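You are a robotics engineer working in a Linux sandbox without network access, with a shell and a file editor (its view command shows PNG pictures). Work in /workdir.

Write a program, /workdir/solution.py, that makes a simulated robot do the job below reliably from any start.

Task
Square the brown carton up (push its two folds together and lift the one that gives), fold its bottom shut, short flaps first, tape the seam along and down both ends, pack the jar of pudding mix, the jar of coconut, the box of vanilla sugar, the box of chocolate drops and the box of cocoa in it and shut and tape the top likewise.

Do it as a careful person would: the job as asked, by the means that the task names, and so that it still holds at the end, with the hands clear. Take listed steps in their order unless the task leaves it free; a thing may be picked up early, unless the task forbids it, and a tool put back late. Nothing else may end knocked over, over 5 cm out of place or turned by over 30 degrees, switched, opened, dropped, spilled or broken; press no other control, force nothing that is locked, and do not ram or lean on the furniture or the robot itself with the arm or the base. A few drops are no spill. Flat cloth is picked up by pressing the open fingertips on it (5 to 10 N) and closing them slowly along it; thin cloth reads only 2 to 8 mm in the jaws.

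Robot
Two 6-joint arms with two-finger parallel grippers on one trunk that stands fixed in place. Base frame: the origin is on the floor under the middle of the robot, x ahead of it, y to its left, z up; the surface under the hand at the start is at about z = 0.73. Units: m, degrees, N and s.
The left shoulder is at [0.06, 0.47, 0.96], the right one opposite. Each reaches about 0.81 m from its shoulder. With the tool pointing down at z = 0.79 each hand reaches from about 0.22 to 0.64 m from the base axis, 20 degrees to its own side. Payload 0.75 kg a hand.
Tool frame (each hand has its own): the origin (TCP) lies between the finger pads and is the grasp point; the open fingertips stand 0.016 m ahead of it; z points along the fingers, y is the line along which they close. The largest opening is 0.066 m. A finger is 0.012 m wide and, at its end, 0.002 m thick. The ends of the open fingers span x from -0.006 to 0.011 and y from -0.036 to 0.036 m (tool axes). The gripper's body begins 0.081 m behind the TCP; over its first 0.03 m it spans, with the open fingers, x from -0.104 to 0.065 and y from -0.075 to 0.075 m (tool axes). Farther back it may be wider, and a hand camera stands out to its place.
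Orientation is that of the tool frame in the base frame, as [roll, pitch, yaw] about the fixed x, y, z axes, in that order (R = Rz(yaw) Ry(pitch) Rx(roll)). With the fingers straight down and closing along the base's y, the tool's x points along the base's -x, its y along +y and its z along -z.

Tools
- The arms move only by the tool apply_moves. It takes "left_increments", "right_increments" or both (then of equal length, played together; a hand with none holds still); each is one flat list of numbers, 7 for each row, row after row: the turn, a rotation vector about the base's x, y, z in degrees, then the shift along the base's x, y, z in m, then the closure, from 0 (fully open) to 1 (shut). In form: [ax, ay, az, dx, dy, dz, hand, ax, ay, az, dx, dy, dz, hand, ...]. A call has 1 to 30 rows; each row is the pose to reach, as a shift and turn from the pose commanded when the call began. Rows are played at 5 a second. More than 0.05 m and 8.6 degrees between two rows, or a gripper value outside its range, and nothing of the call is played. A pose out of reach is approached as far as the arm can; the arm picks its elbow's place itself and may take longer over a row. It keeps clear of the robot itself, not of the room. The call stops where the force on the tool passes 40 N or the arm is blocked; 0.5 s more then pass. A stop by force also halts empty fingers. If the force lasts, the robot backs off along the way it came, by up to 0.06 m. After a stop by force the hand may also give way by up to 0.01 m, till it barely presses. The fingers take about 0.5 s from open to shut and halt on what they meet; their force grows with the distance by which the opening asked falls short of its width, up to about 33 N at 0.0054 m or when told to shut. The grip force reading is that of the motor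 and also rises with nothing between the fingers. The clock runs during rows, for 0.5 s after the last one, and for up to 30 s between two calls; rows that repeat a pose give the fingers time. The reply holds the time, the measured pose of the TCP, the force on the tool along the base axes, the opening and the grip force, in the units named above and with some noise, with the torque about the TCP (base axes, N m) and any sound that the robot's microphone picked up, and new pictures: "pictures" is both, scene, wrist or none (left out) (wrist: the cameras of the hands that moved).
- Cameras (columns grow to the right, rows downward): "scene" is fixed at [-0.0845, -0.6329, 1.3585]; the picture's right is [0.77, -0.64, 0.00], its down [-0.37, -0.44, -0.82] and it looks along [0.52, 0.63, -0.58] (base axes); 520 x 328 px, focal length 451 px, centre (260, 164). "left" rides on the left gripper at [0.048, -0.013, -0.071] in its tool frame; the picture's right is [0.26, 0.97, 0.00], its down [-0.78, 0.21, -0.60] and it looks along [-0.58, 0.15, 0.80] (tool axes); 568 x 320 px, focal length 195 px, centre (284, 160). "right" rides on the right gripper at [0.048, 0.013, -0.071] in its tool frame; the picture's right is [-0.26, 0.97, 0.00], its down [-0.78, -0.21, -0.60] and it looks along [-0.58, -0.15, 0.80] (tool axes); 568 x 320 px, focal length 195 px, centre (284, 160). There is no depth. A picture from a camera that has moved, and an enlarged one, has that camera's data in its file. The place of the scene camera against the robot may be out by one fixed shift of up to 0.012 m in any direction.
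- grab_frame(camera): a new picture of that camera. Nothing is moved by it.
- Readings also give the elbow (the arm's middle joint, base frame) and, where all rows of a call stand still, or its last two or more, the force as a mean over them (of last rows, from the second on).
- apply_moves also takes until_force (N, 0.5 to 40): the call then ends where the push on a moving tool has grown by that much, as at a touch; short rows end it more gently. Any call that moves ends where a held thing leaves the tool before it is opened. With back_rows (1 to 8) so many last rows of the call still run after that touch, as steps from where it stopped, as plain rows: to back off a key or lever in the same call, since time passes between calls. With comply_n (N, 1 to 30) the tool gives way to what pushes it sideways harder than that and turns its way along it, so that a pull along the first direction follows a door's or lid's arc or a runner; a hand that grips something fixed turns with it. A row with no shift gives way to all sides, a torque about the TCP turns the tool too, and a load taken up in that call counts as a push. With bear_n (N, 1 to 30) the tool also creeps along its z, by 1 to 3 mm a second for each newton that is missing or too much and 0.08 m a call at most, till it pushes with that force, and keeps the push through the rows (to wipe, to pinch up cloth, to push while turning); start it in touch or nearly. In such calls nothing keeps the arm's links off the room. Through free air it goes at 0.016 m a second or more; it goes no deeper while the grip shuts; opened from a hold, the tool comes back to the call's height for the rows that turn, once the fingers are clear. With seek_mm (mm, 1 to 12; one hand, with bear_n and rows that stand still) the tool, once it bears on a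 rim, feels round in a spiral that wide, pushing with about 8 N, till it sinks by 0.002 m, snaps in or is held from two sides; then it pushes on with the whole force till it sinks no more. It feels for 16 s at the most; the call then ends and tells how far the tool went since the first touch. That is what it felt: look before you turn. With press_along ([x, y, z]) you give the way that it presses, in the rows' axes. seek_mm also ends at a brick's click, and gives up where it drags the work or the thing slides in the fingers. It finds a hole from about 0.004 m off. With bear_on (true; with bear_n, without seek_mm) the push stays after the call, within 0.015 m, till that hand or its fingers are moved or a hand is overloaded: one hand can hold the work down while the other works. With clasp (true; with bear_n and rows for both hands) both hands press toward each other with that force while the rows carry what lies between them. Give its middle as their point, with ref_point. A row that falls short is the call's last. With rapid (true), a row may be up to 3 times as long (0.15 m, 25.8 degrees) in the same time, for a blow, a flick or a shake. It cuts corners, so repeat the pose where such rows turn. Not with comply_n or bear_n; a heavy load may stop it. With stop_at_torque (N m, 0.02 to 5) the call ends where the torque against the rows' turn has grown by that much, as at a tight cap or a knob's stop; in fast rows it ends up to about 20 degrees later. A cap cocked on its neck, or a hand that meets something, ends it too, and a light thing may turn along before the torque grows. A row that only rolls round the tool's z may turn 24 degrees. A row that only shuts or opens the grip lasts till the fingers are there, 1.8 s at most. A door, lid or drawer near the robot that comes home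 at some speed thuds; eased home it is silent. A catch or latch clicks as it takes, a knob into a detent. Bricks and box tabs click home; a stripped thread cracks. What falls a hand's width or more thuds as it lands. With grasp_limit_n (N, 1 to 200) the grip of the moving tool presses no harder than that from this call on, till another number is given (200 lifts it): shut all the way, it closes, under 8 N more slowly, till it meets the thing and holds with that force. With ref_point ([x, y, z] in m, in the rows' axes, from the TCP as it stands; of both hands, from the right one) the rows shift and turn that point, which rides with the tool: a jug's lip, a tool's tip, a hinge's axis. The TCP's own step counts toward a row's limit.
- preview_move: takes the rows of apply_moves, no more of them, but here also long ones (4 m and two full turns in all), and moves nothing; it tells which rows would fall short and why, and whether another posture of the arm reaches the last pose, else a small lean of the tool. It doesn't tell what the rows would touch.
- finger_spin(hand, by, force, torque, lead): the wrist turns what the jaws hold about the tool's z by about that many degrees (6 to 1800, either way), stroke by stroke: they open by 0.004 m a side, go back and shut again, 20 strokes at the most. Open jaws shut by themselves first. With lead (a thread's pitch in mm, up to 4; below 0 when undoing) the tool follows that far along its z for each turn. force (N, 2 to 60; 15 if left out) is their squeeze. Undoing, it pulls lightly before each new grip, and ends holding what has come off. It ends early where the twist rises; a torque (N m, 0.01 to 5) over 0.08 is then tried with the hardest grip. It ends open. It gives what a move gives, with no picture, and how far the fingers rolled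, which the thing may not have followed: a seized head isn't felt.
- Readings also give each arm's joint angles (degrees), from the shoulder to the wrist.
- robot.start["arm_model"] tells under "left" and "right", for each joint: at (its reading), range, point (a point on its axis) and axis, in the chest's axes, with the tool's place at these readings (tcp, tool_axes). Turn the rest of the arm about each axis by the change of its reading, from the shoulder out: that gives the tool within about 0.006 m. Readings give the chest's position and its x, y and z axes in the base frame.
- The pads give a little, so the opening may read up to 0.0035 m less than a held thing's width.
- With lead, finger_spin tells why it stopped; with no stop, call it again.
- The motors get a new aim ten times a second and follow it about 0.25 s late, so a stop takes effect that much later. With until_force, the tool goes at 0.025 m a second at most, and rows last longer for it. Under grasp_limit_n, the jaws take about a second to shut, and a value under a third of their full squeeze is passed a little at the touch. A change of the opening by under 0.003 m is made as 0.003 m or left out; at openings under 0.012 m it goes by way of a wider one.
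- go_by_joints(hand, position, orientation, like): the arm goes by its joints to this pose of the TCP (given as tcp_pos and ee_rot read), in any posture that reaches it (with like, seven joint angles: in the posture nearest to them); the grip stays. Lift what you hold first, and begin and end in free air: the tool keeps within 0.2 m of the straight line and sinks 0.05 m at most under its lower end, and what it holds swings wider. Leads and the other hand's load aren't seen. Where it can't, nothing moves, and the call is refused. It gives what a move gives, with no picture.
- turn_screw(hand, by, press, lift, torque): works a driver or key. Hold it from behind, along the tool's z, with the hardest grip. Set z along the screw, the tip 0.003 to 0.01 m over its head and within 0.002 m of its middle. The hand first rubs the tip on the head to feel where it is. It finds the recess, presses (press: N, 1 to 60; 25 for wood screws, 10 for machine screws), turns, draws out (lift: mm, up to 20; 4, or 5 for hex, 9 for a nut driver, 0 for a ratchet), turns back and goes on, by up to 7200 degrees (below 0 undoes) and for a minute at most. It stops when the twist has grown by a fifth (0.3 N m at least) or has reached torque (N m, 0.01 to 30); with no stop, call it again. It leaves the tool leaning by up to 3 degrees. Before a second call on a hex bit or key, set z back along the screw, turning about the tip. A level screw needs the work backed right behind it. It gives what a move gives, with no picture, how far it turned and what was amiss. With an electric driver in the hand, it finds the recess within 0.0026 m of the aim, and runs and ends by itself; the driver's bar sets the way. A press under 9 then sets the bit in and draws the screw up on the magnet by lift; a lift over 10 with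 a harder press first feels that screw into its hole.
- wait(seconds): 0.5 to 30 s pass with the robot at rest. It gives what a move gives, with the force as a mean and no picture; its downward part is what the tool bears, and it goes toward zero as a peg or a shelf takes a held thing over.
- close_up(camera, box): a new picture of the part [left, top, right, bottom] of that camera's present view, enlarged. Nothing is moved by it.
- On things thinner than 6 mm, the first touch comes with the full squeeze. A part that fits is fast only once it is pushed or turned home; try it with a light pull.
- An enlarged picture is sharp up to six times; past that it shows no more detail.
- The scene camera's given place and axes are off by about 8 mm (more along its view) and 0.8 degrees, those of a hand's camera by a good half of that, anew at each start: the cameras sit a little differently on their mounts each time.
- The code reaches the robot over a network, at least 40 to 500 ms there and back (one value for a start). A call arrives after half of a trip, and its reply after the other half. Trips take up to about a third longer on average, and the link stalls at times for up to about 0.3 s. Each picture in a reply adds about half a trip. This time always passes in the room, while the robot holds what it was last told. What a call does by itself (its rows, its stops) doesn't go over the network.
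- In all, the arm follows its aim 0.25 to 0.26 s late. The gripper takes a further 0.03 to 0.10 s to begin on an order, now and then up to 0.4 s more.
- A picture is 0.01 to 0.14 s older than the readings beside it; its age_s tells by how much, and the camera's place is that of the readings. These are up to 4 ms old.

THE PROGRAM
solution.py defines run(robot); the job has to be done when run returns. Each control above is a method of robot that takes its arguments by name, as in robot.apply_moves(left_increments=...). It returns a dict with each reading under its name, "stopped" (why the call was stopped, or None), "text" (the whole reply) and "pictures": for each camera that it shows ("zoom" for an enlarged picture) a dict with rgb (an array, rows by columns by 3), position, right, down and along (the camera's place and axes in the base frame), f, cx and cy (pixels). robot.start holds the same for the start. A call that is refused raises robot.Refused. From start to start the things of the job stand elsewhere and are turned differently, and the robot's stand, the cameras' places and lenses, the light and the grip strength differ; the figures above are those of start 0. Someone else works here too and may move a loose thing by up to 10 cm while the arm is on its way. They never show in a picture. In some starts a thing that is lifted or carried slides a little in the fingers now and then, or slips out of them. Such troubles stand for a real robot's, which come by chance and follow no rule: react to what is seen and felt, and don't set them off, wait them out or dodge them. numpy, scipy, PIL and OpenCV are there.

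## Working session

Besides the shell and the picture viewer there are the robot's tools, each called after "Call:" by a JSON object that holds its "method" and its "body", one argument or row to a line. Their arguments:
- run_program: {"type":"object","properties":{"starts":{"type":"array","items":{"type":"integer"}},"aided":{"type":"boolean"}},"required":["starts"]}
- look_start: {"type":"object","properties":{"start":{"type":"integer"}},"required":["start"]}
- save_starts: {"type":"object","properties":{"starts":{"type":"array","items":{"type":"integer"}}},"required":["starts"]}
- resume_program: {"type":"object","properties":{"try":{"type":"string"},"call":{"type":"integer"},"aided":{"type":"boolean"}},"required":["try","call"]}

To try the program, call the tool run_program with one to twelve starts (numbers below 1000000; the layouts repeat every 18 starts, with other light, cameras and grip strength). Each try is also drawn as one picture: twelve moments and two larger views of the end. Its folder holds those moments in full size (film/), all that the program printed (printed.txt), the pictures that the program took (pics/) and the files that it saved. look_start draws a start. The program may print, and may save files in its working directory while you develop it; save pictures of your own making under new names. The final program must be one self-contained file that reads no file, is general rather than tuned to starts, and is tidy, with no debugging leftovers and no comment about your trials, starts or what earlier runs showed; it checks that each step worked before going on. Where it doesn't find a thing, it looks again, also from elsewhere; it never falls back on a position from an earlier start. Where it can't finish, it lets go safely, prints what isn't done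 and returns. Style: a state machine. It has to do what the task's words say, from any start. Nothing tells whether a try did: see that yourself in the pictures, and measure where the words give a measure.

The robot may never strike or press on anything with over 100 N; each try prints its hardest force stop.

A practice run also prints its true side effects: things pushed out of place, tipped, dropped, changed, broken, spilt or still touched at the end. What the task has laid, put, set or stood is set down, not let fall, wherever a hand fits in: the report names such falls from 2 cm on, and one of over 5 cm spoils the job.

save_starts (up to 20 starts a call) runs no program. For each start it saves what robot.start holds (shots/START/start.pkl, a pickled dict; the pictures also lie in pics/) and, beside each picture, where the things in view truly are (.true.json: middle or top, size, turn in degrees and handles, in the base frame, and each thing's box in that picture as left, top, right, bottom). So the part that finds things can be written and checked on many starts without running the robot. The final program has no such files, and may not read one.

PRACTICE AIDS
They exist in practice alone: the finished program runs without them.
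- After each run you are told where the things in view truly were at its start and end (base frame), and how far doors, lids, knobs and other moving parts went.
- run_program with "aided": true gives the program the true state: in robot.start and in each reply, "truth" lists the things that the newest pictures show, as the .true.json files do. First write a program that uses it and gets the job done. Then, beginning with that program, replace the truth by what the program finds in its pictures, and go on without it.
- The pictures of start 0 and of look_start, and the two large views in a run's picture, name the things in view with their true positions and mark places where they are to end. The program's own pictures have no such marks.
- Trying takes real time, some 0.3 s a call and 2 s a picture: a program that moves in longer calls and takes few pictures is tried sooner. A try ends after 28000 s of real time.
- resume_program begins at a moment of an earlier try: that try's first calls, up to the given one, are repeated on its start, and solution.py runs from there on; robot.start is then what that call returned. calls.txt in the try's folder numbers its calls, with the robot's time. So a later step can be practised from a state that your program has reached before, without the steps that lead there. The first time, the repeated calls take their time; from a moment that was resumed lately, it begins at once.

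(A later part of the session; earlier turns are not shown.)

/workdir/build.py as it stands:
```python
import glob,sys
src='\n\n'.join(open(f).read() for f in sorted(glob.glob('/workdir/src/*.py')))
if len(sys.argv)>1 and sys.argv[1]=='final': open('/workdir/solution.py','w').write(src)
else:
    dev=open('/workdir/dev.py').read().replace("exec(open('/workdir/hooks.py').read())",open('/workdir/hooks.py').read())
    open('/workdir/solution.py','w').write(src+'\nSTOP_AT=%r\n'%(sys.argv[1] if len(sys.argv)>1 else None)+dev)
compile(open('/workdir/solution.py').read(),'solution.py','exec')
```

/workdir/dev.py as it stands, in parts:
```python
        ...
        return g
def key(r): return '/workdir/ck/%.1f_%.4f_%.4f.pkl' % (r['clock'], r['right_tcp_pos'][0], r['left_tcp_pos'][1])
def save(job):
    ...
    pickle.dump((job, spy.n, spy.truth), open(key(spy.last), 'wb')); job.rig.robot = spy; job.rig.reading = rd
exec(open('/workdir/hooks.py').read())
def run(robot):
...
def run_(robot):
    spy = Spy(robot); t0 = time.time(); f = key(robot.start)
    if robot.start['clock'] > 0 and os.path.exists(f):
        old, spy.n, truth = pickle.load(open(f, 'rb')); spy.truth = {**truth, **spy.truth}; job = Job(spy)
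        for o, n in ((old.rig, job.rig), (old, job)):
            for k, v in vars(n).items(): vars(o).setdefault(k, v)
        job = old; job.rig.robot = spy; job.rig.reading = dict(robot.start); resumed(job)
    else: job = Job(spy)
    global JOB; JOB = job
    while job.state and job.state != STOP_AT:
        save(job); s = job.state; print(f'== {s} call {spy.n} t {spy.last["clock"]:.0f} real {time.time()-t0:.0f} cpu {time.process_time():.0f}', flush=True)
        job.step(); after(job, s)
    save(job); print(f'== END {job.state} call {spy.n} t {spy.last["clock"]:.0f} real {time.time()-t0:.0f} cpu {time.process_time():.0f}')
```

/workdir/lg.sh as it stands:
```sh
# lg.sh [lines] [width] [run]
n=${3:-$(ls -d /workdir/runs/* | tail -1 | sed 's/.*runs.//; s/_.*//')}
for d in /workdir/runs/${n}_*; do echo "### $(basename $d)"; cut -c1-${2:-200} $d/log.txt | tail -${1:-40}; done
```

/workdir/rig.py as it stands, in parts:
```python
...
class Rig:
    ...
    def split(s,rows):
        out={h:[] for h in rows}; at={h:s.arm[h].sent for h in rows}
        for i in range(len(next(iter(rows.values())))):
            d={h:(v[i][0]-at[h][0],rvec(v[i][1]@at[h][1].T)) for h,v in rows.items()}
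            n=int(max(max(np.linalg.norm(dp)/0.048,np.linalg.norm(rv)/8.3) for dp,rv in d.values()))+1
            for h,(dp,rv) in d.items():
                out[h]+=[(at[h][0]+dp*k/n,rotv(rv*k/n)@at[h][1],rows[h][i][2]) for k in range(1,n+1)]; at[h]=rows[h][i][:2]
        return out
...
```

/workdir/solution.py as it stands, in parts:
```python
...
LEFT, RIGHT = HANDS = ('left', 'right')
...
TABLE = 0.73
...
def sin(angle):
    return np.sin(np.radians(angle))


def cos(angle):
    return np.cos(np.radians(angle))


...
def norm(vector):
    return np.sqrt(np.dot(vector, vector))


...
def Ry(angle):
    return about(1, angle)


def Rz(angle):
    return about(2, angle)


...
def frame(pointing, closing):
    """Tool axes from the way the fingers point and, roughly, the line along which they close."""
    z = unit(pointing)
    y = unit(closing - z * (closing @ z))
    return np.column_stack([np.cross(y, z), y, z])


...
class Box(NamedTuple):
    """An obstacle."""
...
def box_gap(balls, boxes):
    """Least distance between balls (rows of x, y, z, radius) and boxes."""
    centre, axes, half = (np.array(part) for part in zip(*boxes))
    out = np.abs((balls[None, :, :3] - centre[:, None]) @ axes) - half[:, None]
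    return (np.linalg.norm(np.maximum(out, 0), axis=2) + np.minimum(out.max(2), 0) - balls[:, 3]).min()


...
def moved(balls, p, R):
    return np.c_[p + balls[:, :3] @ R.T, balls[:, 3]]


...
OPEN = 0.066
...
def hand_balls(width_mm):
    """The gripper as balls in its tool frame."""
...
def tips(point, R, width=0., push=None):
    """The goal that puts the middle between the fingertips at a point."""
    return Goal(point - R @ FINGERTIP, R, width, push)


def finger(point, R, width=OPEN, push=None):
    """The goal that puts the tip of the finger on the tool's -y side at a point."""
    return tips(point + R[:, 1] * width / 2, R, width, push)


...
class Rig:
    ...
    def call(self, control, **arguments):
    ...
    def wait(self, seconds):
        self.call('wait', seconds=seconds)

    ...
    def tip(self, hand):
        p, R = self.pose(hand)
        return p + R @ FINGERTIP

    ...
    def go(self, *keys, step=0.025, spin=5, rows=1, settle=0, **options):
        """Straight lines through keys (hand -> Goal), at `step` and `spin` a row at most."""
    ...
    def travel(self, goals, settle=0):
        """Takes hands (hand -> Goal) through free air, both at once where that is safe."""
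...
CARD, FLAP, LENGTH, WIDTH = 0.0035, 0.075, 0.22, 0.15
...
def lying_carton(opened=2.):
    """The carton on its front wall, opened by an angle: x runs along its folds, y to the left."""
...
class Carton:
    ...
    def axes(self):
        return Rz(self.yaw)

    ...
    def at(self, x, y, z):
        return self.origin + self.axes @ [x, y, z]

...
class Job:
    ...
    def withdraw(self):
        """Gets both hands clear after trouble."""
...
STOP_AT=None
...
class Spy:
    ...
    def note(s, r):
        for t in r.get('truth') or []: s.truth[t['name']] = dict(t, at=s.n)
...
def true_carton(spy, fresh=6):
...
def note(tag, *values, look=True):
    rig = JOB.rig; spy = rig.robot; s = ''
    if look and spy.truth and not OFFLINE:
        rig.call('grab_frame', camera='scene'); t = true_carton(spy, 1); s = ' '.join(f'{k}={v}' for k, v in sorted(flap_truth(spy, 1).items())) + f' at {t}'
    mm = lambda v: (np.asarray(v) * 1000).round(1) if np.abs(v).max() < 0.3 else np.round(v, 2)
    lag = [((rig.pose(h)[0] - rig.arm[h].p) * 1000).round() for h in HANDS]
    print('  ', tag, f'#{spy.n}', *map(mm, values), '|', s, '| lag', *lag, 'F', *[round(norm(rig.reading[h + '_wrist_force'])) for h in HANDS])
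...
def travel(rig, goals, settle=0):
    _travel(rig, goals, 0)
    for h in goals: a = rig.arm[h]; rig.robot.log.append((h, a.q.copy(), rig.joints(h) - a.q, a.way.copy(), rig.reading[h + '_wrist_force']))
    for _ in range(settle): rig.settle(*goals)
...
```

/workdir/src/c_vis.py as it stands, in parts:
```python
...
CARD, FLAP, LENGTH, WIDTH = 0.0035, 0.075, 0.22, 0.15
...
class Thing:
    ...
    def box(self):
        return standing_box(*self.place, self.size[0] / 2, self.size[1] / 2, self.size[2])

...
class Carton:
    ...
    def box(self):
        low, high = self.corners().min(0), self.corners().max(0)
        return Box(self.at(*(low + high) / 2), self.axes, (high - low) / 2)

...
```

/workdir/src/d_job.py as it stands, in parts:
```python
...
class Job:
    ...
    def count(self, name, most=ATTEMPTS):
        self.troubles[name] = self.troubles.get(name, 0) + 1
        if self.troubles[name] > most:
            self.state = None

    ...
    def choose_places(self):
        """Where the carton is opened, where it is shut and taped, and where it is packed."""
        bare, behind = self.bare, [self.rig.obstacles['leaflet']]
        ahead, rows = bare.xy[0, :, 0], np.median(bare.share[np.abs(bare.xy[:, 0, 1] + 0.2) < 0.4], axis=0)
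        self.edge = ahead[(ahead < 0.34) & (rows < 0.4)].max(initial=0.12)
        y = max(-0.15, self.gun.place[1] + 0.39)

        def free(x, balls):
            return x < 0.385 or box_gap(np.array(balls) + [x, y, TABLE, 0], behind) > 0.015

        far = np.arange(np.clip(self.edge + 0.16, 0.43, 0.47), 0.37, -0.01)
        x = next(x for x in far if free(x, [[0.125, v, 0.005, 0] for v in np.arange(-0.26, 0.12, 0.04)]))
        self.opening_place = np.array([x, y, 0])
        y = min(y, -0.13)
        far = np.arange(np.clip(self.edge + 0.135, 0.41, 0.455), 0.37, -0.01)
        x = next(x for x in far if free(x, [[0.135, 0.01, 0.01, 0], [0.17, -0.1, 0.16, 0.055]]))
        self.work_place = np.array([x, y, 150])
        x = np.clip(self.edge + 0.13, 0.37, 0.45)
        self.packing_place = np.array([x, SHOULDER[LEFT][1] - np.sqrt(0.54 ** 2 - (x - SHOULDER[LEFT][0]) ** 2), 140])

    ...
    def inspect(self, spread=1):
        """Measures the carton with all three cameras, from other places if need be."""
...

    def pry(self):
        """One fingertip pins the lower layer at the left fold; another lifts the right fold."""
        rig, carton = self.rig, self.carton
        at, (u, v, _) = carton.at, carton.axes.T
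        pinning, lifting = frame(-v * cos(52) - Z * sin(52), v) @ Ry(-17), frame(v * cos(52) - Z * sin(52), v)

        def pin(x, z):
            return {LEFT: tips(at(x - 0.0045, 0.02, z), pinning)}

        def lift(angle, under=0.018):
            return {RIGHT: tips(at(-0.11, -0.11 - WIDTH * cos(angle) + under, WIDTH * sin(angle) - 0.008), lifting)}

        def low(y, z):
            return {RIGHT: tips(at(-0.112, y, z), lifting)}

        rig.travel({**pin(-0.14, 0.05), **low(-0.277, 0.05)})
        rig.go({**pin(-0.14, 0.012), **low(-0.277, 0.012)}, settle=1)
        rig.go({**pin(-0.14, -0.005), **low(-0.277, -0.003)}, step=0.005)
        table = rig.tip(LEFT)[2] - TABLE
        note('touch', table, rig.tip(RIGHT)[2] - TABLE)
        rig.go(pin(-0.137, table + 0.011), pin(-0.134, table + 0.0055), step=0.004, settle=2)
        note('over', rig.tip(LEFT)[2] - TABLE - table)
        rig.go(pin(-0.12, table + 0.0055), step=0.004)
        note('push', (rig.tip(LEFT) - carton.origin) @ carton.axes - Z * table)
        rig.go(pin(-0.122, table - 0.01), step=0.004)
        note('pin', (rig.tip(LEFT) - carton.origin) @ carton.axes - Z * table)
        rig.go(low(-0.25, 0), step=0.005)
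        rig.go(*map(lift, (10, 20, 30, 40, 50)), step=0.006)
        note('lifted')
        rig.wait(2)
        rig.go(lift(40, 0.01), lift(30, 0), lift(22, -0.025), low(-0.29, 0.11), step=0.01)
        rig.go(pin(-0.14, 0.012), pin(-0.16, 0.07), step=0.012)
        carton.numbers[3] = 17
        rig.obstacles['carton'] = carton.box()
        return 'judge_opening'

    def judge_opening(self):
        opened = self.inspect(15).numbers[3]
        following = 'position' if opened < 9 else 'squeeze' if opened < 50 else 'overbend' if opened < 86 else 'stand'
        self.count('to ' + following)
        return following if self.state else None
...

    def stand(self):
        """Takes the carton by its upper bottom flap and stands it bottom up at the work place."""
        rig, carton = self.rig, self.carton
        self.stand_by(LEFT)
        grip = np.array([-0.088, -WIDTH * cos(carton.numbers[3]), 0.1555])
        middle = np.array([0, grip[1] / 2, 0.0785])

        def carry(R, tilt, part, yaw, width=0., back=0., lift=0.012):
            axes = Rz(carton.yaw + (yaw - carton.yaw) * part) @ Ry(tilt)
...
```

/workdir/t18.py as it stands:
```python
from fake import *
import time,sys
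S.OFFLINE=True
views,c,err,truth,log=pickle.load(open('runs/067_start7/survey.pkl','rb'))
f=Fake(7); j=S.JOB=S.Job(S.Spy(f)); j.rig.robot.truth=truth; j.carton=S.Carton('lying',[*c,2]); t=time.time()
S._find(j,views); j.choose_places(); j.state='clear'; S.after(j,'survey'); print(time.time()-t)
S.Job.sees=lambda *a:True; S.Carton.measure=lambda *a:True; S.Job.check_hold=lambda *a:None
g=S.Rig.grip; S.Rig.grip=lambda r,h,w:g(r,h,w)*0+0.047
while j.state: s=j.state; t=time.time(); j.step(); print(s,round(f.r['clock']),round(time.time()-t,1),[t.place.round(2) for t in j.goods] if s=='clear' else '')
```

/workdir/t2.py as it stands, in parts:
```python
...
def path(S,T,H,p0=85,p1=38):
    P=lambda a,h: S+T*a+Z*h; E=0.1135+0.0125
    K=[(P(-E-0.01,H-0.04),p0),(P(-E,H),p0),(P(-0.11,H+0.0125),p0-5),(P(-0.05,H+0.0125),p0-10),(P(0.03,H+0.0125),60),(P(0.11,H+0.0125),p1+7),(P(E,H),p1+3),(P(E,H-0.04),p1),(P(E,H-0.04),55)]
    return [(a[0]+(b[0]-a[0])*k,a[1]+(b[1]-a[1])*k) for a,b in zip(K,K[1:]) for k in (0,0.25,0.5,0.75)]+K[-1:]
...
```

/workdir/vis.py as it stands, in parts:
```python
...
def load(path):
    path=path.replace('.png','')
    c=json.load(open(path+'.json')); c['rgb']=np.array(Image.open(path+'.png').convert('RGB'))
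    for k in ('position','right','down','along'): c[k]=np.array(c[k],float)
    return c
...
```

```bash
cd /workdir && sh lg.sh 90 210
```

```text
### 069_start7
== survey call 1 t 248 real 1 cpu 1
survey: the right arm ended in another posture
== survey call 9 t 259 real 18 cpu 1
calibration quality 0.83 L [-0.5 -0.3 -0.1  2.2 -3.2  0.3] [ 1.  4. -2.] R [-1.7  0.1 -0.7  3.2 -0.7  0.7] [ 1.  0. -7.]
   drops [12. -2.] -0.3; sugar [16. -3.] -2.6; jar [11. -1.] 0.0; cocoa [12. -6.] 88.9; jar [12. -0.] 0.0; gun [10. -5.] -0.0
   leaflet [ 0.765 -0.213] -14 None edge 0.248 [ 0.43 -0.15  0.  ] [  0.41  -0.15 150.  ] [  0.378   0.034 140.   ]
== clear call 46 t 336 real 137 cpu 6
== position call 47 t 337 real 139 cpu 6
   measured #51 True q 0.79/1 [ 0.43  -0.148] [-0.6  2.3] doubt [0.3 0.3] err [11.2 -1.3 -0.7] w=2.0
== pry call 52 t 343 real 148 cpu 6
   touch #57 2.3 0.4 | w=2.0 at [ 0.419 -0.147  0.083  0.116] | lag [ 0. -3.  7.] [ 2. -1.  3.] F 23 26
   over #61 5.6 | w=2.0 at [ 0.419 -0.147  0.083  0.116] | lag [-0. -0.  0.] [ 2. -1.  3.] F 8 25
   push #63 [-125.3   20.8    5.9] | w=2.0 at [ 0.421 -0.147 -0.813  0.116] | lag [-1.  1.  0.] [ 2. -1.  3.] F 17 26
   pin #65 [-123.6   16.     1.5] | w=2.0 at [ 0.423 -0.151 -0.723  0.116] | lag [ 3. -4. 11.] [ 2. -1.  3.] F 19 25
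   lifted #68 | bB=-0.8 fT=0.5 w=2.0 at [ 0.428 -0.129 -2.152  0.092] | lag [ 2. -5. 10.] [-1. -1.  1.] F 15 10
== judge_opening call 72 t 375 real 192 cpu 7
   measured #76 True q 0.81/1 [ 0.44 -0.13] [-2.9  2.4] doubt [0.4 0.4] err [11.6 -1.3 -0.8] bB=-0.8 fT=0.5 w=2.0
== position call 77 t 380 real 201 cpu 7
   measured #81 True q 0.77/1 [ 0.439 -0.13 ] [-2.8  2.4] doubt [0.3 0.3] err [11.4 -1.2 -0.7] bB=-0.8 fT=0.5 w=2.0
== position call 88 t 394 real 224 cpu 7
   measured #92 True q 0.77/1 [ 0.432 -0.149] [0.  2.5] doubt [0.3 0.3] err [11.2 -1.3 -0.7] bB=-0.8 fT=0.5 w=2.0
== pry call 93 t 400 real 233 cpu 7
   touch #98 2.5 0.6 | bB=-0.8 fT=0.5 w=2.0 at [ 0.421 -0.148  0.729  0.092] | lag [-0. -3.  7.] [ 2. -1.  4.] F 12 28
   over #102 4.3 | bB=-0.8 fT=0.5 w=2.0 at [ 0.421 -0.148  0.729  0.092] | lag [ 1.  1. -1.] [ 2. -1.  4.] F 13 28
   push #104 [-124.8   20.3    5.7] | bB=-0.8 fT=0.5 w=2.0 at [ 0.423 -0.148 -0.3    0.089] | lag [-0.  0.  0.] [ 2. -1.  4.] F 17 28
   pin #106 [-123.7   16.7    1.4] | bB=-0.8 fT=0.5 w=2.0 at [ 0.424 -0.149 -0.266  0.092] | lag [ 3. -3. 11.] [ 2. -1.  4.] F 16 27
   lifted #109 | bB=-1.1 fT=0.8 lB=0.6 w=10.5 at [ 0.438 -0.099 -4.214  4.864] | lag [ 1. -4. 10.] [-0. -0. -0.] F 11 9
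== judge_opening call 113 t 431 real 285 cpu 7
   measured #117 True q 0.81/1 [ 0.45  -0.103] [-5.1 10.8] doubt [0.5 0.4] err [11.4 -4.2 -1. ] bB=-1.1 fT=0.8 lB=0.6 rB=1.0 w=10.4
== squeeze call 118 t 437 real 292 cpu 8
   squeezed #124 | bB=-1.1 fT=0.8 lB=0.6 rB=1.0 w=88.3 at [ 0.446 -0.033 -3.927 24.496] | lag [8. 1. 5.] [ 3. -7. 12.] F 20 26
== judge_opening call 128 t 458 real 331 cpu 8
   measured #132 True q 0.85/1 [ 0.448 -0.081] [-4.4 38.4] doubt [0.5 0.6] err [11.4 -2.4 -0.8] bB=-1.0 fT=0.8 lB=0.6 rB=1.0 w=37.4
== squeeze call 133 t 462 real 339 cpu 8
   squeezed #139 | bB=-1.0 lB=0.6 rB=1.0 w=88.3 at [ 0.439 -0.076 -3.676  0.642] | lag [9. 4. 5.] [ 4. -6. 12.] F 23 26
== judge_opening call 143 t 483 real 379 cpu 8
   measured #147 True q 0.86/1 [ 0.446 -0.054] [-4.3 40.9] doubt [0.5 0.7] err [11.6 -2.2 -0.7] bB=-1.0 lB=0.6 rB=0.9 w=39.7
== squeeze call 148 t 487 real 388 cpu 8
   squeezed #154 | bB=-1.0 lB=0.6 rB=0.9 w=88.1 at [ 0.437 -0.047 -3.816  0.625] | lag [9. 5. 5.] [ 4. -4. 11.] F 24 20
== judge_opening call 158 t 508 real 426 cpu 9
   measured #162 True q 0.84/1 [ 0.444 -0.027] [-3.9 40.9] doubt [0.5 0.7] err [11.5 -2.2 -0.9] bB=-1.0 lB=0.6 rB=0.9 w=39.8
== squeeze call 163 t 512 real 433 cpu 9
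   squeezed #169 | bB=-0.9 lB=0.6 rB=0.9 w=88.4 at [ 0.435 -0.021 -2.783  0.625] | lag [7. 5. 5.] [ 2. -4. 11.] F 21 24
== judge_opening call 173 t 532 real 470 cpu 9
   measured #177 True q 0.82/1 [ 0.441 -0.004] [-2.9 41.3] doubt [0.6 0.7] err [11.5 -2.4 -0.7] bB=-0.9 lB=0.6 rB=0.9 w=40.1
== END None call 178 t 536 real 478 cpu 9
```

```bash
cd /workdir && ls ck | tail -5 && python - <<'E'
s=open('dev.py').read()
a=s.index("def key(r)"); b=s.index("exec(open(")
s=s[:a]+'''def key(r): return np.r_[r['clock'] / 5, r['left_joint angles'], r['right_joint angles']]
def save(job):
    spy = job.rig.robot; job.rig.wait(0.5); job.rig.robot = None; rd = job.rig.reading; job.rig.reading = {}
    pickle.dump((job, spy.n, spy.truth), open('/workdir/ck/' + '_'.join('%.1f' % v for v in key(spy.last)) + '.ck', 'wb')); job.rig.robot = spy; job.rig.reading = rd
def nearest(r):
    fs = [f for f in os.listdir('/workdir/ck') if f.endswith('.ck')]; d = [np.abs(np.array(f[:-3].split('_'), float) - key(r)) for f in fs]
    d = [e.max() + e[0] + e.sum() / 5 for e in d]; print('checkpoint distance', np.sort(d)[:2], 'clock', r['clock'])
    return '/workdir/ck/' + fs[int(np.argmin(d))]
'''+s[b:]
s=s.replace("; f = key(robot.start)","").replace("if robot.start['clock'] > 0 and os.path.exists(f):","if robot.start['clock'] > 0:\n        f = nearest(robot.start)")
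s=s.replace("    while job.state and job.state != STOP_AT:","    if 'experiment' in globals(): experiment(job)\n    while job.state and job.state != STOP_AT:")
open('dev.py','w').write(s)
s=open('build.py').read()
s=s.replace("    open('/workdir/solution.py','w').write(src+","    if len(sys.argv)>2: dev+=open('/workdir/'+sys.argv[2]).read()\n    open('/workdir/solution.py','w').write(src+")
open('build.py','w').write(s)
# convert old checkpoints of run 069
E
grep -n "" runs/069_start7/calls.txt | sed -n '150,156p;203,207p' | cut -c1-150; ls -la ck | grep -E "24[67]\.|343\.|342\."
```

```text
532.1_0.4230_0.1551.pkl
536.5_0.3440_0.0683.pkl
73.5_0.3935_0.3650.pkl
76.3_0.3940_0.5045.pkl
97.5_0.3940_0.3072.pkl
150:150 245.7 s grab_frame
151:151 245.8 s grab_frame
152:152 246.0 s grab_frame
153:153 247.3 s wait
154:154 248.4 s wait
155:155 251.6 s apply_moves
156:156 251.7 s grab_frame
203:203 341.8 s grab_frame
204:204 342.0 s grab_frame
205:205 343.3 s wait
206:206 346.5 s apply_moves
207:207 347.5 s apply_moves
-rw-r--r--  1 agent agent 2119426 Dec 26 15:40 247.3_0.3260_-0.0669.pkl
-rw-r--r--  1 agent agent 2119794 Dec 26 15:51 343.3_0.3235_-0.0643.pkl
```

```bash
cd /workdir && cat > exp.py <<'E'
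def experiment(job):
    rig, carton = job.rig, job.carton; spy = rig.robot
    def truth():
        rig.call('grab_frame', camera='scene'); return true_carton(spy, 1)[:3]
    gauge = carton.numbers[:3] - truth()
    for az, el, lean, ropen, rel, force in ((30, 48, 0, 0, 52, 20), (30, 48, 0, OPEN, 44, 20), (15, 48, 10, OPEN, 44, 20), (30, 48, 0, OPEN, 44, 12)):
        carton.numbers[:3] = truth() + gauge
        at, (u, v, _) = carton.at, carton.axes.T; print('variant', az, el, lean, ropen, rel, force)
        pinning, lifting = Rz(az) @ frame(-v * cos(el) - Z * sin(el), v) @ Ry(-lean), frame(v * cos(rel) - Z * sin(rel), v)
        def pin(x, z, f=0): return {LEFT: tips(at(x, -0.02, z) + pinning[:, 0] * 0.005, pinning, 0, -Z * f)}
        def low(y, z): return {RIGHT: finger(at(-0.11, y, z), lifting, ropen)}
        def lift(angle, under=0.012): return low(-0.11 - WIDTH * cos(angle) + under, WIDTH * sin(angle) - 0.008)
        try:
            rig.travel({**pin(-0.134, 0.05), **low(-0.277, 0.05)})
            rig.go({**pin(-0.134, 0.012), **low(-0.277, 0.012)}, settle=1)
            rig.go({**pin(-0.134, -0.003), **low(-0.277, -0.002)}, step=0.005)
            table = rig.tip(LEFT)[2] - TABLE
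            note('touch', table, rig.tip(RIGHT)[2] - TABLE, look=False)
            rig.go(pin(-0.132, table + 0.011), pin(-0.13, table + 0.0065), step=0.004, settle=2)
            rig.go(pin(-0.118, table + 0.0065), step=0.004)
            note('push', (rig.tip(LEFT) - pinning[:, 0] * 0.005 - carton.origin) @ carton.axes - Z * table)
            rig.go(pin(-0.119, table + 0.003, force), rows=3)
            note('pin', (rig.tip(LEFT) - pinning[:, 0] * 0.005 - carton.origin) @ carton.axes - Z * table, np.array(rig.reading['left_wrist_force']))
            rig.go(low(-0.252, 0), step=0.005); note('under')
            rig.go(lift(10), step=0.006); note('10')
            rig.go(lift(20), step=0.006); note('20', (rig.tip(LEFT) - pinning[:, 0] * 0.005 - carton.origin) @ carton.axes - Z * table)
            rig.go(lift(10, 0.005), low(-0.28, 0.005), low(-0.29, 0.07), step=0.01)
            rig.go(pin(-0.125, 0.01), pin(-0.14, 0.06), step=0.012); note('free')
        except Trouble as t: print(t); job.withdraw()
    job.state = None
E
python build.py None exp.py && python - <<'E'
import solution as S,pickle,numpy as np,shutil
f='ck/247.3_0.3260_-0.0669.pkl'; j,n,t=pickle.load(open(f,'rb')); print(n)
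k=np.r_[247.3/5,*[np.insert(j.rig.arm[h].q-j.rig.arm[h].zero,2,0) for h in S.HANDS]]
shutil.copy(f,'ck/'+'_'.join('%.1f'%v for v in k)+'.ck')
E
rm ck/*.pkl; ls ck
```

```text
153
49.5_61.0_40.8_0.0_67.4_-1.2_45.4_-2.6_32.8_-10.8_0.0_133.6_-1.9_40.3_-4.6.ck
```

Call:
{"method": "resume_program", "body": {
  "try": "068_start7",
  "call": 153,
  "aided": true
}}

```text
start 7: the program ran to its end; ended at 342 s after 88 calls; force stops 1, the hardest at 44 N; side effects: none; picture: runs/070_start7/film.png
truly, at the start (base frame, m): jar of pudding mix middle [0.548, 0.126, 0.763], turned -38.0 degrees; brown carton inside top [0.38, -0.284, 0.808], turned -117.0 degrees; jar of coconut middle [0.451, 0.047, 0.763], turned 145.0 degrees; box of vanilla sugar middle [0.618, -0.118, 0.748], turned 135.0 degrees; box of chocolate drops middle [0.367, 0.157, 0.749], turned -112.0 degrees; box of cocoa middle [0.375, -0.092, 0.761], turned -116.0 degrees; brown carton back wall middle [0.353, -0.438, 0.741], turned to 178.0 degrees (shut 90.0, open 0.0); brown carton back top flap middle [0.432, -0.478, 0.741], turned to 0.0 degrees (shut 90.0, open 0.0); brown carton back bottom flap middle [0.273, -0.398, 0.741], turned to 0.0 degrees (shut 90.0, open 0.0); brown carton front top flap middle [0.499, -0.344, 0.732], turned to 0.0 degrees (shut 90.0, open 0.0); brown carton left wall middle [0.435, -0.273, 0.738], turned to 2.0 degrees (shut 90.0, open 0.0); brown carton left top flap middle [0.511, -0.311, 0.738], turned to 0.0 degrees (shut 90.0, open 0.0); brown carton front bottom flap middle [0.34, -0.264, 0.732], turned to 0.0 degrees (shut 90.0, open 0.0); brown carton left bottom flap middle [0.359, -0.235, 0.738], turned to 0.0 degrees (shut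 90.0, open 0.0); red tape gun middle [0.558, -0.69, 0.759], turned 13.0 degrees
truly, at the end (base frame, m): brown carton middle [0.433, -0.142, 0.732], turned -93.0 degrees; jar of pudding mix middle [0.321, 0.305, 0.763], turned -35.0 degrees; brown carton inside top [0.389, -0.139, 0.809], turned -93.0 degrees; jar of coconut middle [0.459, 0.444, 0.763], turned -173.0 degrees; box of vanilla sugar middle [0.338, 0.42, 0.748], turned -71.0 degrees; box of chocolate drops middle [0.44, 0.305, 0.749], turned -90.0 degrees; box of cocoa middle [0.437, 0.566, 0.761], turned -38.0 degrees; brown carton front bottom flap middle [0.345, -0.136, 0.732], turned to -0.1 degrees (shut 90.0, open 0.0); brown carton left bottom flap middle [0.351, -0.102, 0.739], turned to -0.9 degrees (shut 90.0, open 0.0); brown carton right bottom flap middle [0.337, -0.321, 0.735], turned to 1.2 degrees (shut 90.0, open 0.0); brown carton back bottom flap middle [0.335, -0.286, 0.742], turned to -1.1 degrees (shut 90.0, open 0.0); brown carton left wall middle [0.435, -0.107, 0.738], turned to 2.0 degrees (shut 90.0, open 0.0); brown carton right wall middle [0.422, -0.327, 0.734], turned to 2.0 degrees (shut 90.0, open 0.0); brown carton back wall middle [0.424, -0.291, 0.741], turned to 178.0 degrees (shut 90.0, open 0.0); brown carton right top flap middle [0.507, -0.332, 0.735], turned to 0.7 degrees (shut 90.0, open 0.0); brown carton left top flap middle [0.52, -0.112, 0.739], turned to -0.7 degrees (shut 90.0, open 0.0)
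truly, parts that move: brown carton back wall turns from 90 (shut) to 0 (open) degrees: 178 at the start, 168.5 to 178 on the way, 178 at the end; brown carton back top flap turns from 90 (shut) to 0 (open) degrees: 0 at the start, -0.3 to 0.1 on the way, -0.3 at the end; brown carton back bottom flap turns from 90 (shut) to 0 (open) degrees: 0 at the start, -8.6 to 0 on the way, -1.1 at the end; brown carton front top flap turns from 90 (shut) to 0 (open) degrees: 0 at the start, 0 to 1.3 on the way, 1.1 at the end; brown carton left wall turns from 90 (shut) to 0 (open) degrees: 2 at the start, 2 to 11.5 on the way, 2 at the end; brown carton left top flap turns from 90 (shut) to 0 (open) degrees: 0 at the start, -0.7 to 0 on the way, -0.7 at the end; brown carton front bottom flap turns from 90 (shut) to 0 (open) degrees: 0 at the start, -8.3 to 0.1 on the way, -0.1 at the end; brown carton left bottom flap turns from 90 (shut) to 0 (open) degrees: 0 at the start, -3.4 to 8.6 on the way, -0.9 at the end
```

```bash
cd /workdir && sh lg.sh 90 210
```

```text
### 070_start7
checkpoint distance [4.188] clock 247.3
variant 30 48 0 0 52 20
   touch #159 1.9 1.3 |  | lag [0. 0. 5.] [ 1. -0.  3.] F 17 13
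   push #164 [-115.9  -21.2   14. ] | w=2.0 at [ 0.422 -0.147 -0.736  0.116] | lag [ 2. -1.  7.] [ 1. -0.  3.] F 19 17
   pin #166 [-114.9  -19.9   11.1] [-0.2 -1.5 21.8] | lB=0.7 w=2.0 at [ 0.422 -0.147 -0.72   0.106] | lag [4. 0. 8.] [ 1. -0.  3.] F 22 13
   under #168 | lB=0.7 w=2.0 at [ 0.422 -0.148 -0.771  0.104] | lag [4. 0. 8.] [-1. -2.  3.] F 23 14
   10 #170 | bB=-7.3 fB=-5.5 fT=0.5 lB=5.8 w=2.0 at [ 0.421 -0.147 -0.739  1.706] | lag [4. 0. 8.] [-0. -8. -1.] F 24 25
   STOP call 171 stopped in row 5 (left hand): the force on the tool passed its limit at 44 N (the readings are from after the stop); the commanded pose is now the measured one
stopped in row 5 (left hand): the force on the tool passed its limit at 44 N (the readings are from after the stop); the commanded pose is now the measured one
variant 30 48 0 0.066 44 20
   touch #182 1.8 25.4 |  | lag [ 0. -1.  5.] [ 2. -1.  4.] F 20 24
   push #187 [-118.2  -19.4    9.4] | bB=-1.0 fT=0.5 lB=0.4 w=2.0 at [ 0.429 -0.145 -1.656  0.162] | lag [-0.  1.  3.] [ 2. -1.  4.] F 19 24
   pin #189 [-117.   -16.6    3. ] [ 1.3 -5.5 20.3] | bB=-1.0 fT=0.5 lB=0.4 w=2.0 at [ 0.43  -0.145 -1.945  0.161] | lag [2. 3. 0.] [ 2. -1.  4.] F 21 21
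   under #191 | bB=-1.0 fT=0.5 lB=0.4 w=2.0 at [ 0.43  -0.145 -1.94   0.161] | lag [2. 3. 0.] [ 1. -1.  2.] F 21 10
   10 #193 | bB=-3.1 fB=-2.2 fT=0.5 lB=2.6 w=5.2 at [ 0.43  -0.145 -1.933  0.838] | lag [2. 3. 0.] [-1. -3. -1.] F 21 18
   20 #195 [-117.4  -16.9    3.5] | bB=-8.1 fB=-7.9 fT=0.9 lB=8.3 w=9.5 at [ 0.429 -0.145 -1.952  2.552] | lag [2. 3. 0.] [ 0. -7. -4.] F 26 24
   free #198 | bB=-1.2 fT=0.8 lB=-1.0 lT=-0.4 w=2.0 at [ 0.427 -0.143 -1.637  0.09 ] | lag [-0.  4. -8.] [ 0. -1.  2.] F 21 9
variant 15 48 10 0.066 44 20
   touch #203 2.7 25.4 |  | lag [ 1. -2.  6.] [ 2. -0.  4.] F 23 24
   push #208 [-119.1  -19.5    7.4] | bB=-1.2 fT=0.8 lB=-0.9 lT=-0.4 w=2.0 at [ 0.431 -0.143 -2.629  0.177] | lag [-1.  1.  1.] [ 2. -0.  3.] F 19 25
   pin #210 [-117.2  -16.8    2.6] [-0.1 -0.1 20.3] | bB=-1.2 fT=0.8 lB=-0.5 lT=-0.4 w=2.0 at [ 0.432 -0.143 -2.688  0.098] | lag [ 2.  3. -0.] [ 2. -0.  3.] F 20 24
   under #212 | bB=-1.2 fT=0.8 lB=-0.4 lT=-0.4 w=2.0 at [ 0.432 -0.143 -2.624  0.104] | lag [ 2.  3. -0.] [ 1. -0.  2.] F 23 10
   10 #214 | bB=-3.0 fB=-2.7 fT=0.8 lB=3.1 lT=-0.4 w=5.2 at [ 0.432 -0.143 -2.648  1.039] | lag [ 2.  3. -0.] [-1. -3. -1.] F 24 18
   20 #216 [-117.7  -17.2    2.8] | bB=-7.3 fB=-6.5 fT=1.3 lB=7.1 lT=-0.4 w=11.5 at [ 0.431 -0.143 -2.601  2.311] | lag [ 1.  3. -0.] [-0. -6. -2.] F 23 22
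   free #219 | bB=-1.2 fT=1.0 lB=-0.9 lT=-0.6 w=2.0 at [ 0.43  -0.142 -2.576  0.111] | lag [ -3.   2. -10.] [-1. -1.  1.] F 20 8
variant 30 48 0 0.066 44 12
   touch #224 1.9 25.0 |  | lag [ 1. -2.  5.] [ 3. -2.  3.] F 20 29
   push #229 [-118.4  -18.8    7.6] | bB=-1.2 fT=1.0 lB=-0.8 lT=-0.6 w=2.0 at [ 0.435 -0.143 -3.334  0.111] | lag [-0.  1.  1.] [ 3. -2.  3.] F 20 29
   pin #231 [-117.7  -17.2    3. ] [-2.8  9.9 17.2] | bB=-1.2 fT=1.0 lB=-0.6 lT=-0.6 w=2.0 at [ 0.435 -0.144 -3.242  0.127] | lag [1. 3. 0.] [ 3. -2.  3.] F 20 28
   under #233 | bB=-1.1 fT=1.0 lB=-0.6 lT=-0.6 w=2.0 at [ 0.435 -0.144 -3.296  0.125] | lag [1. 2. 0.] [2. 0. 2.] F 25 10
   10 #235 | bB=-4.1 fB=-3.8 fT=1.0 lB=4.1 lT=-0.6 w=4.0 at [ 0.435 -0.144 -3.338  1.39 ] | lag [1. 2. 0.] [ 0. -4. -2.] F 25 20
   20 #237 [-118.5  -19.4    4.7] | bB=-8.6 fB=-8.3 fT=1.0 lB=8.6 lT=-0.6 w=8.0 at [ 0.434 -0.144 -3.321  2.825] | lag [0. 1. 2.] [ 1. -9. -4.] F 22 26
   free #240 | bB=-1.1 fT=1.1 lB=-0.9 lT=-0.7 w=2.0 at [ 0.433 -0.142 -3.516  0.129] | lag [-2.  4. -9.] [-1. -0.  2.] F 20 10
== END None call 241 t 342 real 192 cpu 1
```

```bash
cd /workdir && cat > t24.py <<'E'
from solution import *
def boxes(th):
    B=[]
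    for p in lying_carton(th)[1:]:
        e=np.array([p[4]-p[0],p[2]-p[0],p[1]-p[0]]); h=np.linalg.norm(e,axis=1); B.append(Box(p.mean(0),(e/h[:,None]).T,h/2))
    return B
for el,az,lean in ((48,30,0),(42,30,0),(42,35,0),(48,15,10),(42,22,6),(48,22,6),(55,22,8)):
    R=Rz(az)@frame(-Y*cos(el)-Z*sin(el),Y)@Ry(-lean); out=[]
    for v in (-0.02,0,0.02):
        g=tips(np.array([-0.122,v,0.0035])+R[:,0]*0.005,R); b=moved(hand_balls(0),g.p,R); b=b[20:]
        out.append(max([th for th in range(10,70,2) if min(box_gap(b,boxes(t)) for t in range(10,th+1,2))>0],default=0))
    edge=max((-R[:,2]-0.196*R[:,0]+s*0.46*R[:,1])[0] for s in(-1,1))
    low=b[b[:,2]-b[:,3]<0.11]
    print(el,az,lean,out,'edge',round(edge,2),'xmin',round((low[:,0]-low[:,3]).min(),3),'zmin',round((b[:,2]-b[:,3]).min(),3))
E
python t24.py
```

```text
48 30 0 [44, 48, 56] edge 0.01 xmin -0.223 zmin 0.03
42 30 0 [46, 54, 60] edge -0.05 xmin -0.244 zmin 0.017
42 35 0 [48, 56, 64] edge -0.09 xmin -0.256 zmin 0.017
48 15 10 [46, 50, 68] edge -0.07 xmin -0.224 zmin 0.026
42 22 6 [48, 68, 68] edge -0.08 xmin -0.245 zmin 0.015
48 22 6 [44, 50, 56] edge -0.04 xmin -0.225 zmin 0.028
55 22 8 [42, 46, 50] edge -0.03 xmin -0.224 zmin 0.041
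```

```bash
cd /workdir && python - <<'E'
s=open('src/d_job.py').read()
a=s.index("    def pry(self):"); b=s.index("    def stand(self):")
s=s[:a]+'''    def pry(self):
        """One fingertip pins the lower layer by the strip of flap that it shows; another lifts the right fold."""
        rig, carton = self.rig, self.carton
        at, v = carton.at, carton.axes[:, 1]
        pinning, lifting = Rz(22) @ frame(-v * cos(48) - Z * sin(48), v) @ Ry(-6), frame(v * cos(52) - Z * sin(52), v)

        def pin(x, z, force=0):
            return {LEFT: tips(at(x, -0.005, z) + pinning[:, 0] * 0.005, pinning, 0, -Z * force)}

        def wedge(y, z):
            return {RIGHT: finger(at(-0.11, y, z), lifting)}

        def lift(angle, under=0.018):
            return wedge(-0.11 - WIDTH * cos(angle) + under, WIDTH * sin(angle) - 0.008)

        rig.travel({**pin(-0.134, 0.05), **wedge(-0.277, 0.05)})
        rig.go({**pin(-0.134, 0.012), **wedge(-0.277, 0.012)}, settle=1)
        rig.go({**pin(-0.134, -0.003), **wedge(-0.277, -0.002)}, step=0.005)
        table = rig.tip(LEFT)[2] - TABLE
        rig.go(pin(-0.133, table + 0.011), pin(-0.131, table + 0.006), step=0.004, settle=2)
        rig.go(pin(-0.1205, table + 0.006), step=0.004)
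        note('push', (rig.tip(LEFT) - pinning[:, 0] * 0.005 - carton.origin) @ carton.axes - Z * table)
        rig.go(pin(-0.121, table + 0.003, 20), rows=3)
        note('pin', (rig.tip(LEFT) - pinning[:, 0] * 0.005 - carton.origin) @ carton.axes - Z * table)
        if rig.tip(LEFT)[2] < TABLE + table + 0.006:
            rig.go(wedge(-0.252, 0), lift(10, 0.012), lift(20), step=0.006); note('20')
            rig.go(*map(lift, (30, 40)), step=0.006); note('40')
            rig.go(lift(52), step=0.006)
            note('lifted')
            rig.wait(4)
            rig.go(lift(40, 0.01), lift(30, 0), lift(22, -0.025), step=0.01)
        rig.go(wedge(-0.29, 0.1), step=0.02)
        rig.go(pin(-0.128, 0.012), pin(-0.14, 0.06), step=0.012)
        carton.numbers[3] = 12
        rig.obstacles['carton'] = carton.box()
        return 'judge_opening'

    def judge_opening(self):
        opened = self.inspect(15).numbers[3]
        following = 'position' if opened < 7 else 'squeeze' if opened < 86 else 'stand'
        self.count('to ' + following)
        return following if self.state else None

    def squeeze(self):
        """Pushes the two folds together, on past square, and holds them there, since they spring back."""
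        rig, carton = self.rig, self.carton
        opened, v = carton.numbers[3], carton.axes[:, 1]

        def stop(y, z):
            return {LEFT: tips(carton.at(0, y, z), frame(-v * cos(52) - Z * sin(52), v))}

        def astride(angle, inward=0., lower=0.):
            y = -0.11 - WIDTH * cos(angle) - CARD * sin(angle) + 0.02 / np.tan(np.radians(max(angle, 72)))
            return {RIGHT: finger(carton.at(0, y + inward, WIDTH * sin(angle) - 0.013 - lower),
                                  frame(v * cos(72) - Z * sin(72), v))}

        def both(angle):
            return {**stop(*np.array([0.111, -0.003]) + np.multiply([0.06, 0.04], np.interp(angle, [92, 110], [0, 1]))),
                    **astride(angle, np.interp(angle, [15, 30, 90, 110], [0.005, 0.012, 0.006, 0]),
                              np.interp(angle, [60, 90], [0, 0.014]))}

        rig.travel({**stop(0.13, 0.06), **astride(opened, -0.022, -0.06)}, settle=1)
        rig.go({**stop(0.125, 0.002), **astride(opened, -0.022)}, step=0.015)
        rig.go(both(opened), step=0.006)
        rig.go(*map(both, np.arange(opened + 3, 136, 3)))
        note('squeezed')
        rig.wait(24)
        rig.go(*[astride(angle, 0, 0.005) for angle in range(135, 85, -4)], astride(80, 0, -0.01), astride(78, 0, -0.05))
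        carton.numbers[3] = 91
        rig.obstacles['carton'] = carton.box()
        return 'judge_opening'

'''+s[b:]
s=s.replace("y = max(-0.15, self.gun.place[1] + 0.39)","y = max(-0.15, self.gun.place[1] + 0.4)")
s=s.replace("return x < 0.385 or box_gap(np.array(balls) + [x, y, TABLE, 0], behind) > 0.015","return x < 0.405 or box_gap(np.array(balls) + [x, y, TABLE, 0], behind) > 0.015")
open('src/d_job.py','w').write(s)
E
python build.py && python t18.py | tail -12 | cut -c1-150
```

```text
   40 #112 |  | lag [ -4.  19. -39.] [ 3.  2. 10.] F 2 1
   lifted #113 |  | lag [ -4.  19. -39.] [ 2.  2. 10.] F 2 1
pry 205 0.1 
judge_opening 211 0.1 
   squeezed #127 |  | lag [ 2. -3. 19.] [2. 4. 3.] F 2 1
squeeze 256 0.1 
judge_opening 261 0.1 
   merits #134 [-1099.    28. -1099. -1099. -1100.    28. -1100. -1100. -1102.    37. -1102. -1102. -1100. -1100. -1100. -1100.] |  | lag [-1.  2.  9.
   pinch #140 47.0 |  | lag [-1.  2.  9.] [-1. -2. -1.] F 2 1
   hanging #142 |  | lag [-1.  2.  9.] [-3.  1.  0.] F 2 1
stand 293 0.2 
fold_shorts 298 0.1 
```

Call:
{"method": "resume_program", "body": {
  "try": "068_start7",
  "call": 153,
  "aided": true
}}

```text
start 7: the program ran to its end; ended at 372 s after 95 calls; force stops 5, the hardest at 62 N; side effects: carton back is still touched; picture: runs/071_start7/film.png
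truly, at the start (base frame, m): jar of pudding mix middle [0.548, 0.126, 0.763], turned -38.0 degrees; brown carton inside top [0.38, -0.284, 0.808], turned -117.0 degrees; jar of coconut middle [0.451, 0.047, 0.763], turned 145.0 degrees; box of vanilla sugar middle [0.618, -0.118, 0.748], turned 135.0 degrees; box of chocolate drops middle [0.367, 0.157, 0.749], turned -112.0 degrees; box of cocoa middle [0.375, -0.092, 0.761], turned -116.0 degrees; brown carton back wall middle [0.353, -0.438, 0.741], turned to 178.0 degrees (shut 90.0, open 0.0); brown carton back top flap middle [0.432, -0.478, 0.741], turned to 0.0 degrees (shut 90.0, open 0.0); brown carton back bottom flap middle [0.273, -0.398, 0.741], turned to 0.0 degrees (shut 90.0, open 0.0); brown carton front top flap middle [0.499, -0.344, 0.732], turned to 0.0 degrees (shut 90.0, open 0.0); brown carton left wall middle [0.435, -0.273, 0.738], turned to 2.0 degrees (shut 90.0, open 0.0); brown carton left top flap middle [0.511, -0.311, 0.738], turned to 0.0 degrees (shut 90.0, open 0.0); brown carton front bottom flap middle [0.34, -0.264, 0.732], turned to 0.0 degrees (shut 90.0, open 0.0); brown carton left bottom flap middle [0.359, -0.235, 0.738], turned to 0.0 degrees (shut 90.0, open 0.0); red tape gun middle [0.558, -0.69, 0.759], turned 13.0 degrees
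truly, at the end (base frame, m): brown carton middle [0.413, -0.381, 0.732], turned -93.0 degrees; jar of pudding mix middle [0.321, 0.305, 0.763], turned -35.0 degrees; brown carton inside top [0.369, -0.379, 0.808], turned -93.0 degrees; jar of coconut middle [0.459, 0.444, 0.763], turned -173.0 degrees; box of cocoa middle [0.437, 0.566, 0.761], turned -38.0 degrees; brown carton right wall middle [0.411, -0.439, 0.788], turned to 135.0 degrees (shut 90.0, open 0.0); brown carton back wall middle [0.418, -0.275, 0.841], turned to 45.0 degrees (shut 90.0, open 0.0); brown carton right top flap middle [0.496, -0.443, 0.787], turned to 0.6 degrees (shut 90.0, open 0.0); brown carton right bottom flap middle [0.326, -0.435, 0.787], turned to 0.8 degrees (shut 90.0, open 0.0); brown carton back top flap middle [0.507, -0.279, 0.841], turned to 0.0 degrees (shut 90.0, open 0.0); brown carton front top flap middle [0.502, -0.385, 0.732], turned to 1.0 degrees (shut 90.0, open 0.0); brown carton back bottom flap middle [0.329, -0.271, 0.841], turned to 0.1 degrees (shut 90.0, open 0.0); brown carton front bottom flap middle [0.325, -0.377, 0.732], turned to 0.1 degrees (shut 90.0, open 0.0); brown carton left wall middle [0.421, -0.217, 0.785], turned to 135.0 degrees (shut 90.0, open 0.0); brown carton left top flap middle [0.506, -0.221, 0.785], turned to -0.4 degrees (shut 90.0, open 0.0); brown carton left bottom flap middle [0.336, -0.213, 0.785], turned to -0.5 degrees (shut 90.0, open 0.0)
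truly, parts that move: brown carton back wall turns from 90 (shut) to 0 (open) degrees: 178 at the start, 45 to 178 on the way, 45 at the end; brown carton back top flap turns from 90 (shut) to 0 (open) degrees: 0 at the start, 0 to 0 on the way, 0 at the end; brown carton back bottom flap turns from 90 (shut) to 0 (open) degrees: 0 at the start, -7.2 to 0.1 on the way, 0.1 at the end; brown carton front top flap turns from 90 (shut) to 0 (open) degrees: 0 at the start, 0 to 2 on the way, 1 at the end; brown carton left wall turns from 90 (shut) to 0 (open) degrees: 2 at the start, 2 to 135 on the way, 135 at the end; brown carton left top flap turns from 90 (shut) to 0 (open) degrees: 0 at the start, -0.4 to 0 on the way, -0.4 at the end; brown carton front bottom flap turns from 90 (shut) to 0 (open) degrees: 0 at the start, -4.7 to 0.1 on the way, 0.1 at the end; brown carton left bottom flap turns from 90 (shut) to 0 (open) degrees: 0 at the start, -7.1 to 7.7 on the way, -0.5 at the end
```

```bash
cd /workdir && sh lg.sh 90 210
```

```text
### 071_start7
checkpoint distance [  4.188 217.588] clock 247.3
== pry call 154 t 248 real 2 cpu 0
   push #163 [-120.3   -5.3   11.4] | w=2.0 at [ 0.419 -0.147  0.083  0.116] | lag [ 0. -0.  5.] [ 2. -1.  4.] F 18 17
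   pin #165 [-118.3   -4.4    9.7] | lB=0.7 w=2.0 at [ 0.419 -0.147  0.082  0.105] | lag [3. 1. 7.] [ 2. -1.  4.] F 26 15
== judge_opening call 168 t 266 real 30 cpu 0
   measured #172 True q 0.77/1 [ 0.423 -0.15 ] [-0.5  2.2] doubt [0.5 0.4] err [ 9.9 -6.  -0.6] lB=0.4 w=2.0
== position call 173 t 272 real 40 cpu 1
   measured #177 True q 0.75/1 [ 0.423 -0.15 ] [-0.6  2.2] doubt [0.4 0.4] err [10.  -5.9 -0.7] lB=0.4 w=2.0
== pry call 178 t 274 real 45 cpu 1
   push #187 [-121.    -5.6   10.1] | lB=0.4 w=2.0 at [ 0.415 -0.144 -0.121  0.104] | lag [-1. -1.  4.] [ 2. -1.  4.] F 17 17
   pin #189 [-120.2   -3.1    2.7] | lB=0.4 w=2.0 at [ 0.416 -0.144 -0.474  0.104] | lag [ 1.  2. -0.] [ 2. -1.  4.] F 18 16
   20 #191 | bB=-7.2 fB=-3.9 fT=1.0 lB=4.8 w=13.9 at [ 0.416 -0.144 -0.408  1.509] | lag [ 1.  2. -0.] [  2. -10.  -1.] F 21 23
   40 #193 | bB=-4.9 fB=-4.7 fT=2.0 lB=7.7 lT=-0.4 w=37.6 at [ 0.416 -0.143 -0.364  1.829] | lag [-1.  1. -0.] [ 1. -2.  3.] F 18 13
   lifted #195 | bB=-3.6 fB=-4.0 fT=1.6 lT=-0.4 w=43.3 at [ 0.416 -0.143 -0.257  2.001] | lag [-0.  1.  1.] [  2. -13.  -6.] F 28 31
== judge_opening call 200 t 308 real 106 cpu 1
   measured #204 True q 0.74/1 [ 0.426 -0.147] [-2.  14.5] doubt [0.5 0.4] err [10.7 -5.8 -0.9] fT=1.3 lB=-0.5 lT=-0.4 w=14.5
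== squeeze call 205 t 312 real 113 cpu 1
   STOP call 211 stopped in row 10 (right hand): the force on the tool passed its limit at 40 N (the readings are from after the stop); the commanded pose is now the measured one
squeeze: stopped in row 10 (right hand): the force on the tool passed its limit at 40 N (the readings are from after the stop); the commanded pose is now the measured one
== squeeze call 216 t 334 real 151 cpu 1
   STOP call 219 stopped in row 3 (right hand): the force on the tool passed its limit at 62 N (the readings are from after the stop); the commanded pose is now the measured one
squeeze: stopped in row 3 (right hand): the force on the tool passed its limit at 62 N (the readings are from after the stop); the commanded pose is now the measured one
== squeeze call 224 t 344 real 164 cpu 1
   STOP call 227 stopped in row 3 (right hand): the force on the tool passed its limit at 62 N (the readings are from after the stop); the commanded pose is now the measured one
squeeze: stopped in row 3 (right hand): the force on the tool passed its limit at 62 N (the readings are from after the stop); the commanded pose is now the measured one
== squeeze call 232 t 353 real 176 cpu 1
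   STOP call 235 stopped in row 3 (right hand): the force on the tool passed its limit at 46 N (the readings are from after the stop); the commanded pose is now the measured one
squeeze: stopped in row 3 (right hand): the force on the tool passed its limit at 46 N (the readings are from after the stop); the commanded pose is now the measured one
== squeeze call 240 t 362 real 192 cpu 2
   STOP call 243 stopped in row 3 (right hand): the force on the tool passed its limit at 50 N (the readings are from after the stop); the commanded pose is now the measured one
squeeze: stopped in row 3 (right hand): the force on the tool passed its limit at 50 N (the readings are from after the stop); the commanded pose is now the measured one
== END None call 248 t 372 real 211 cpu 2
```

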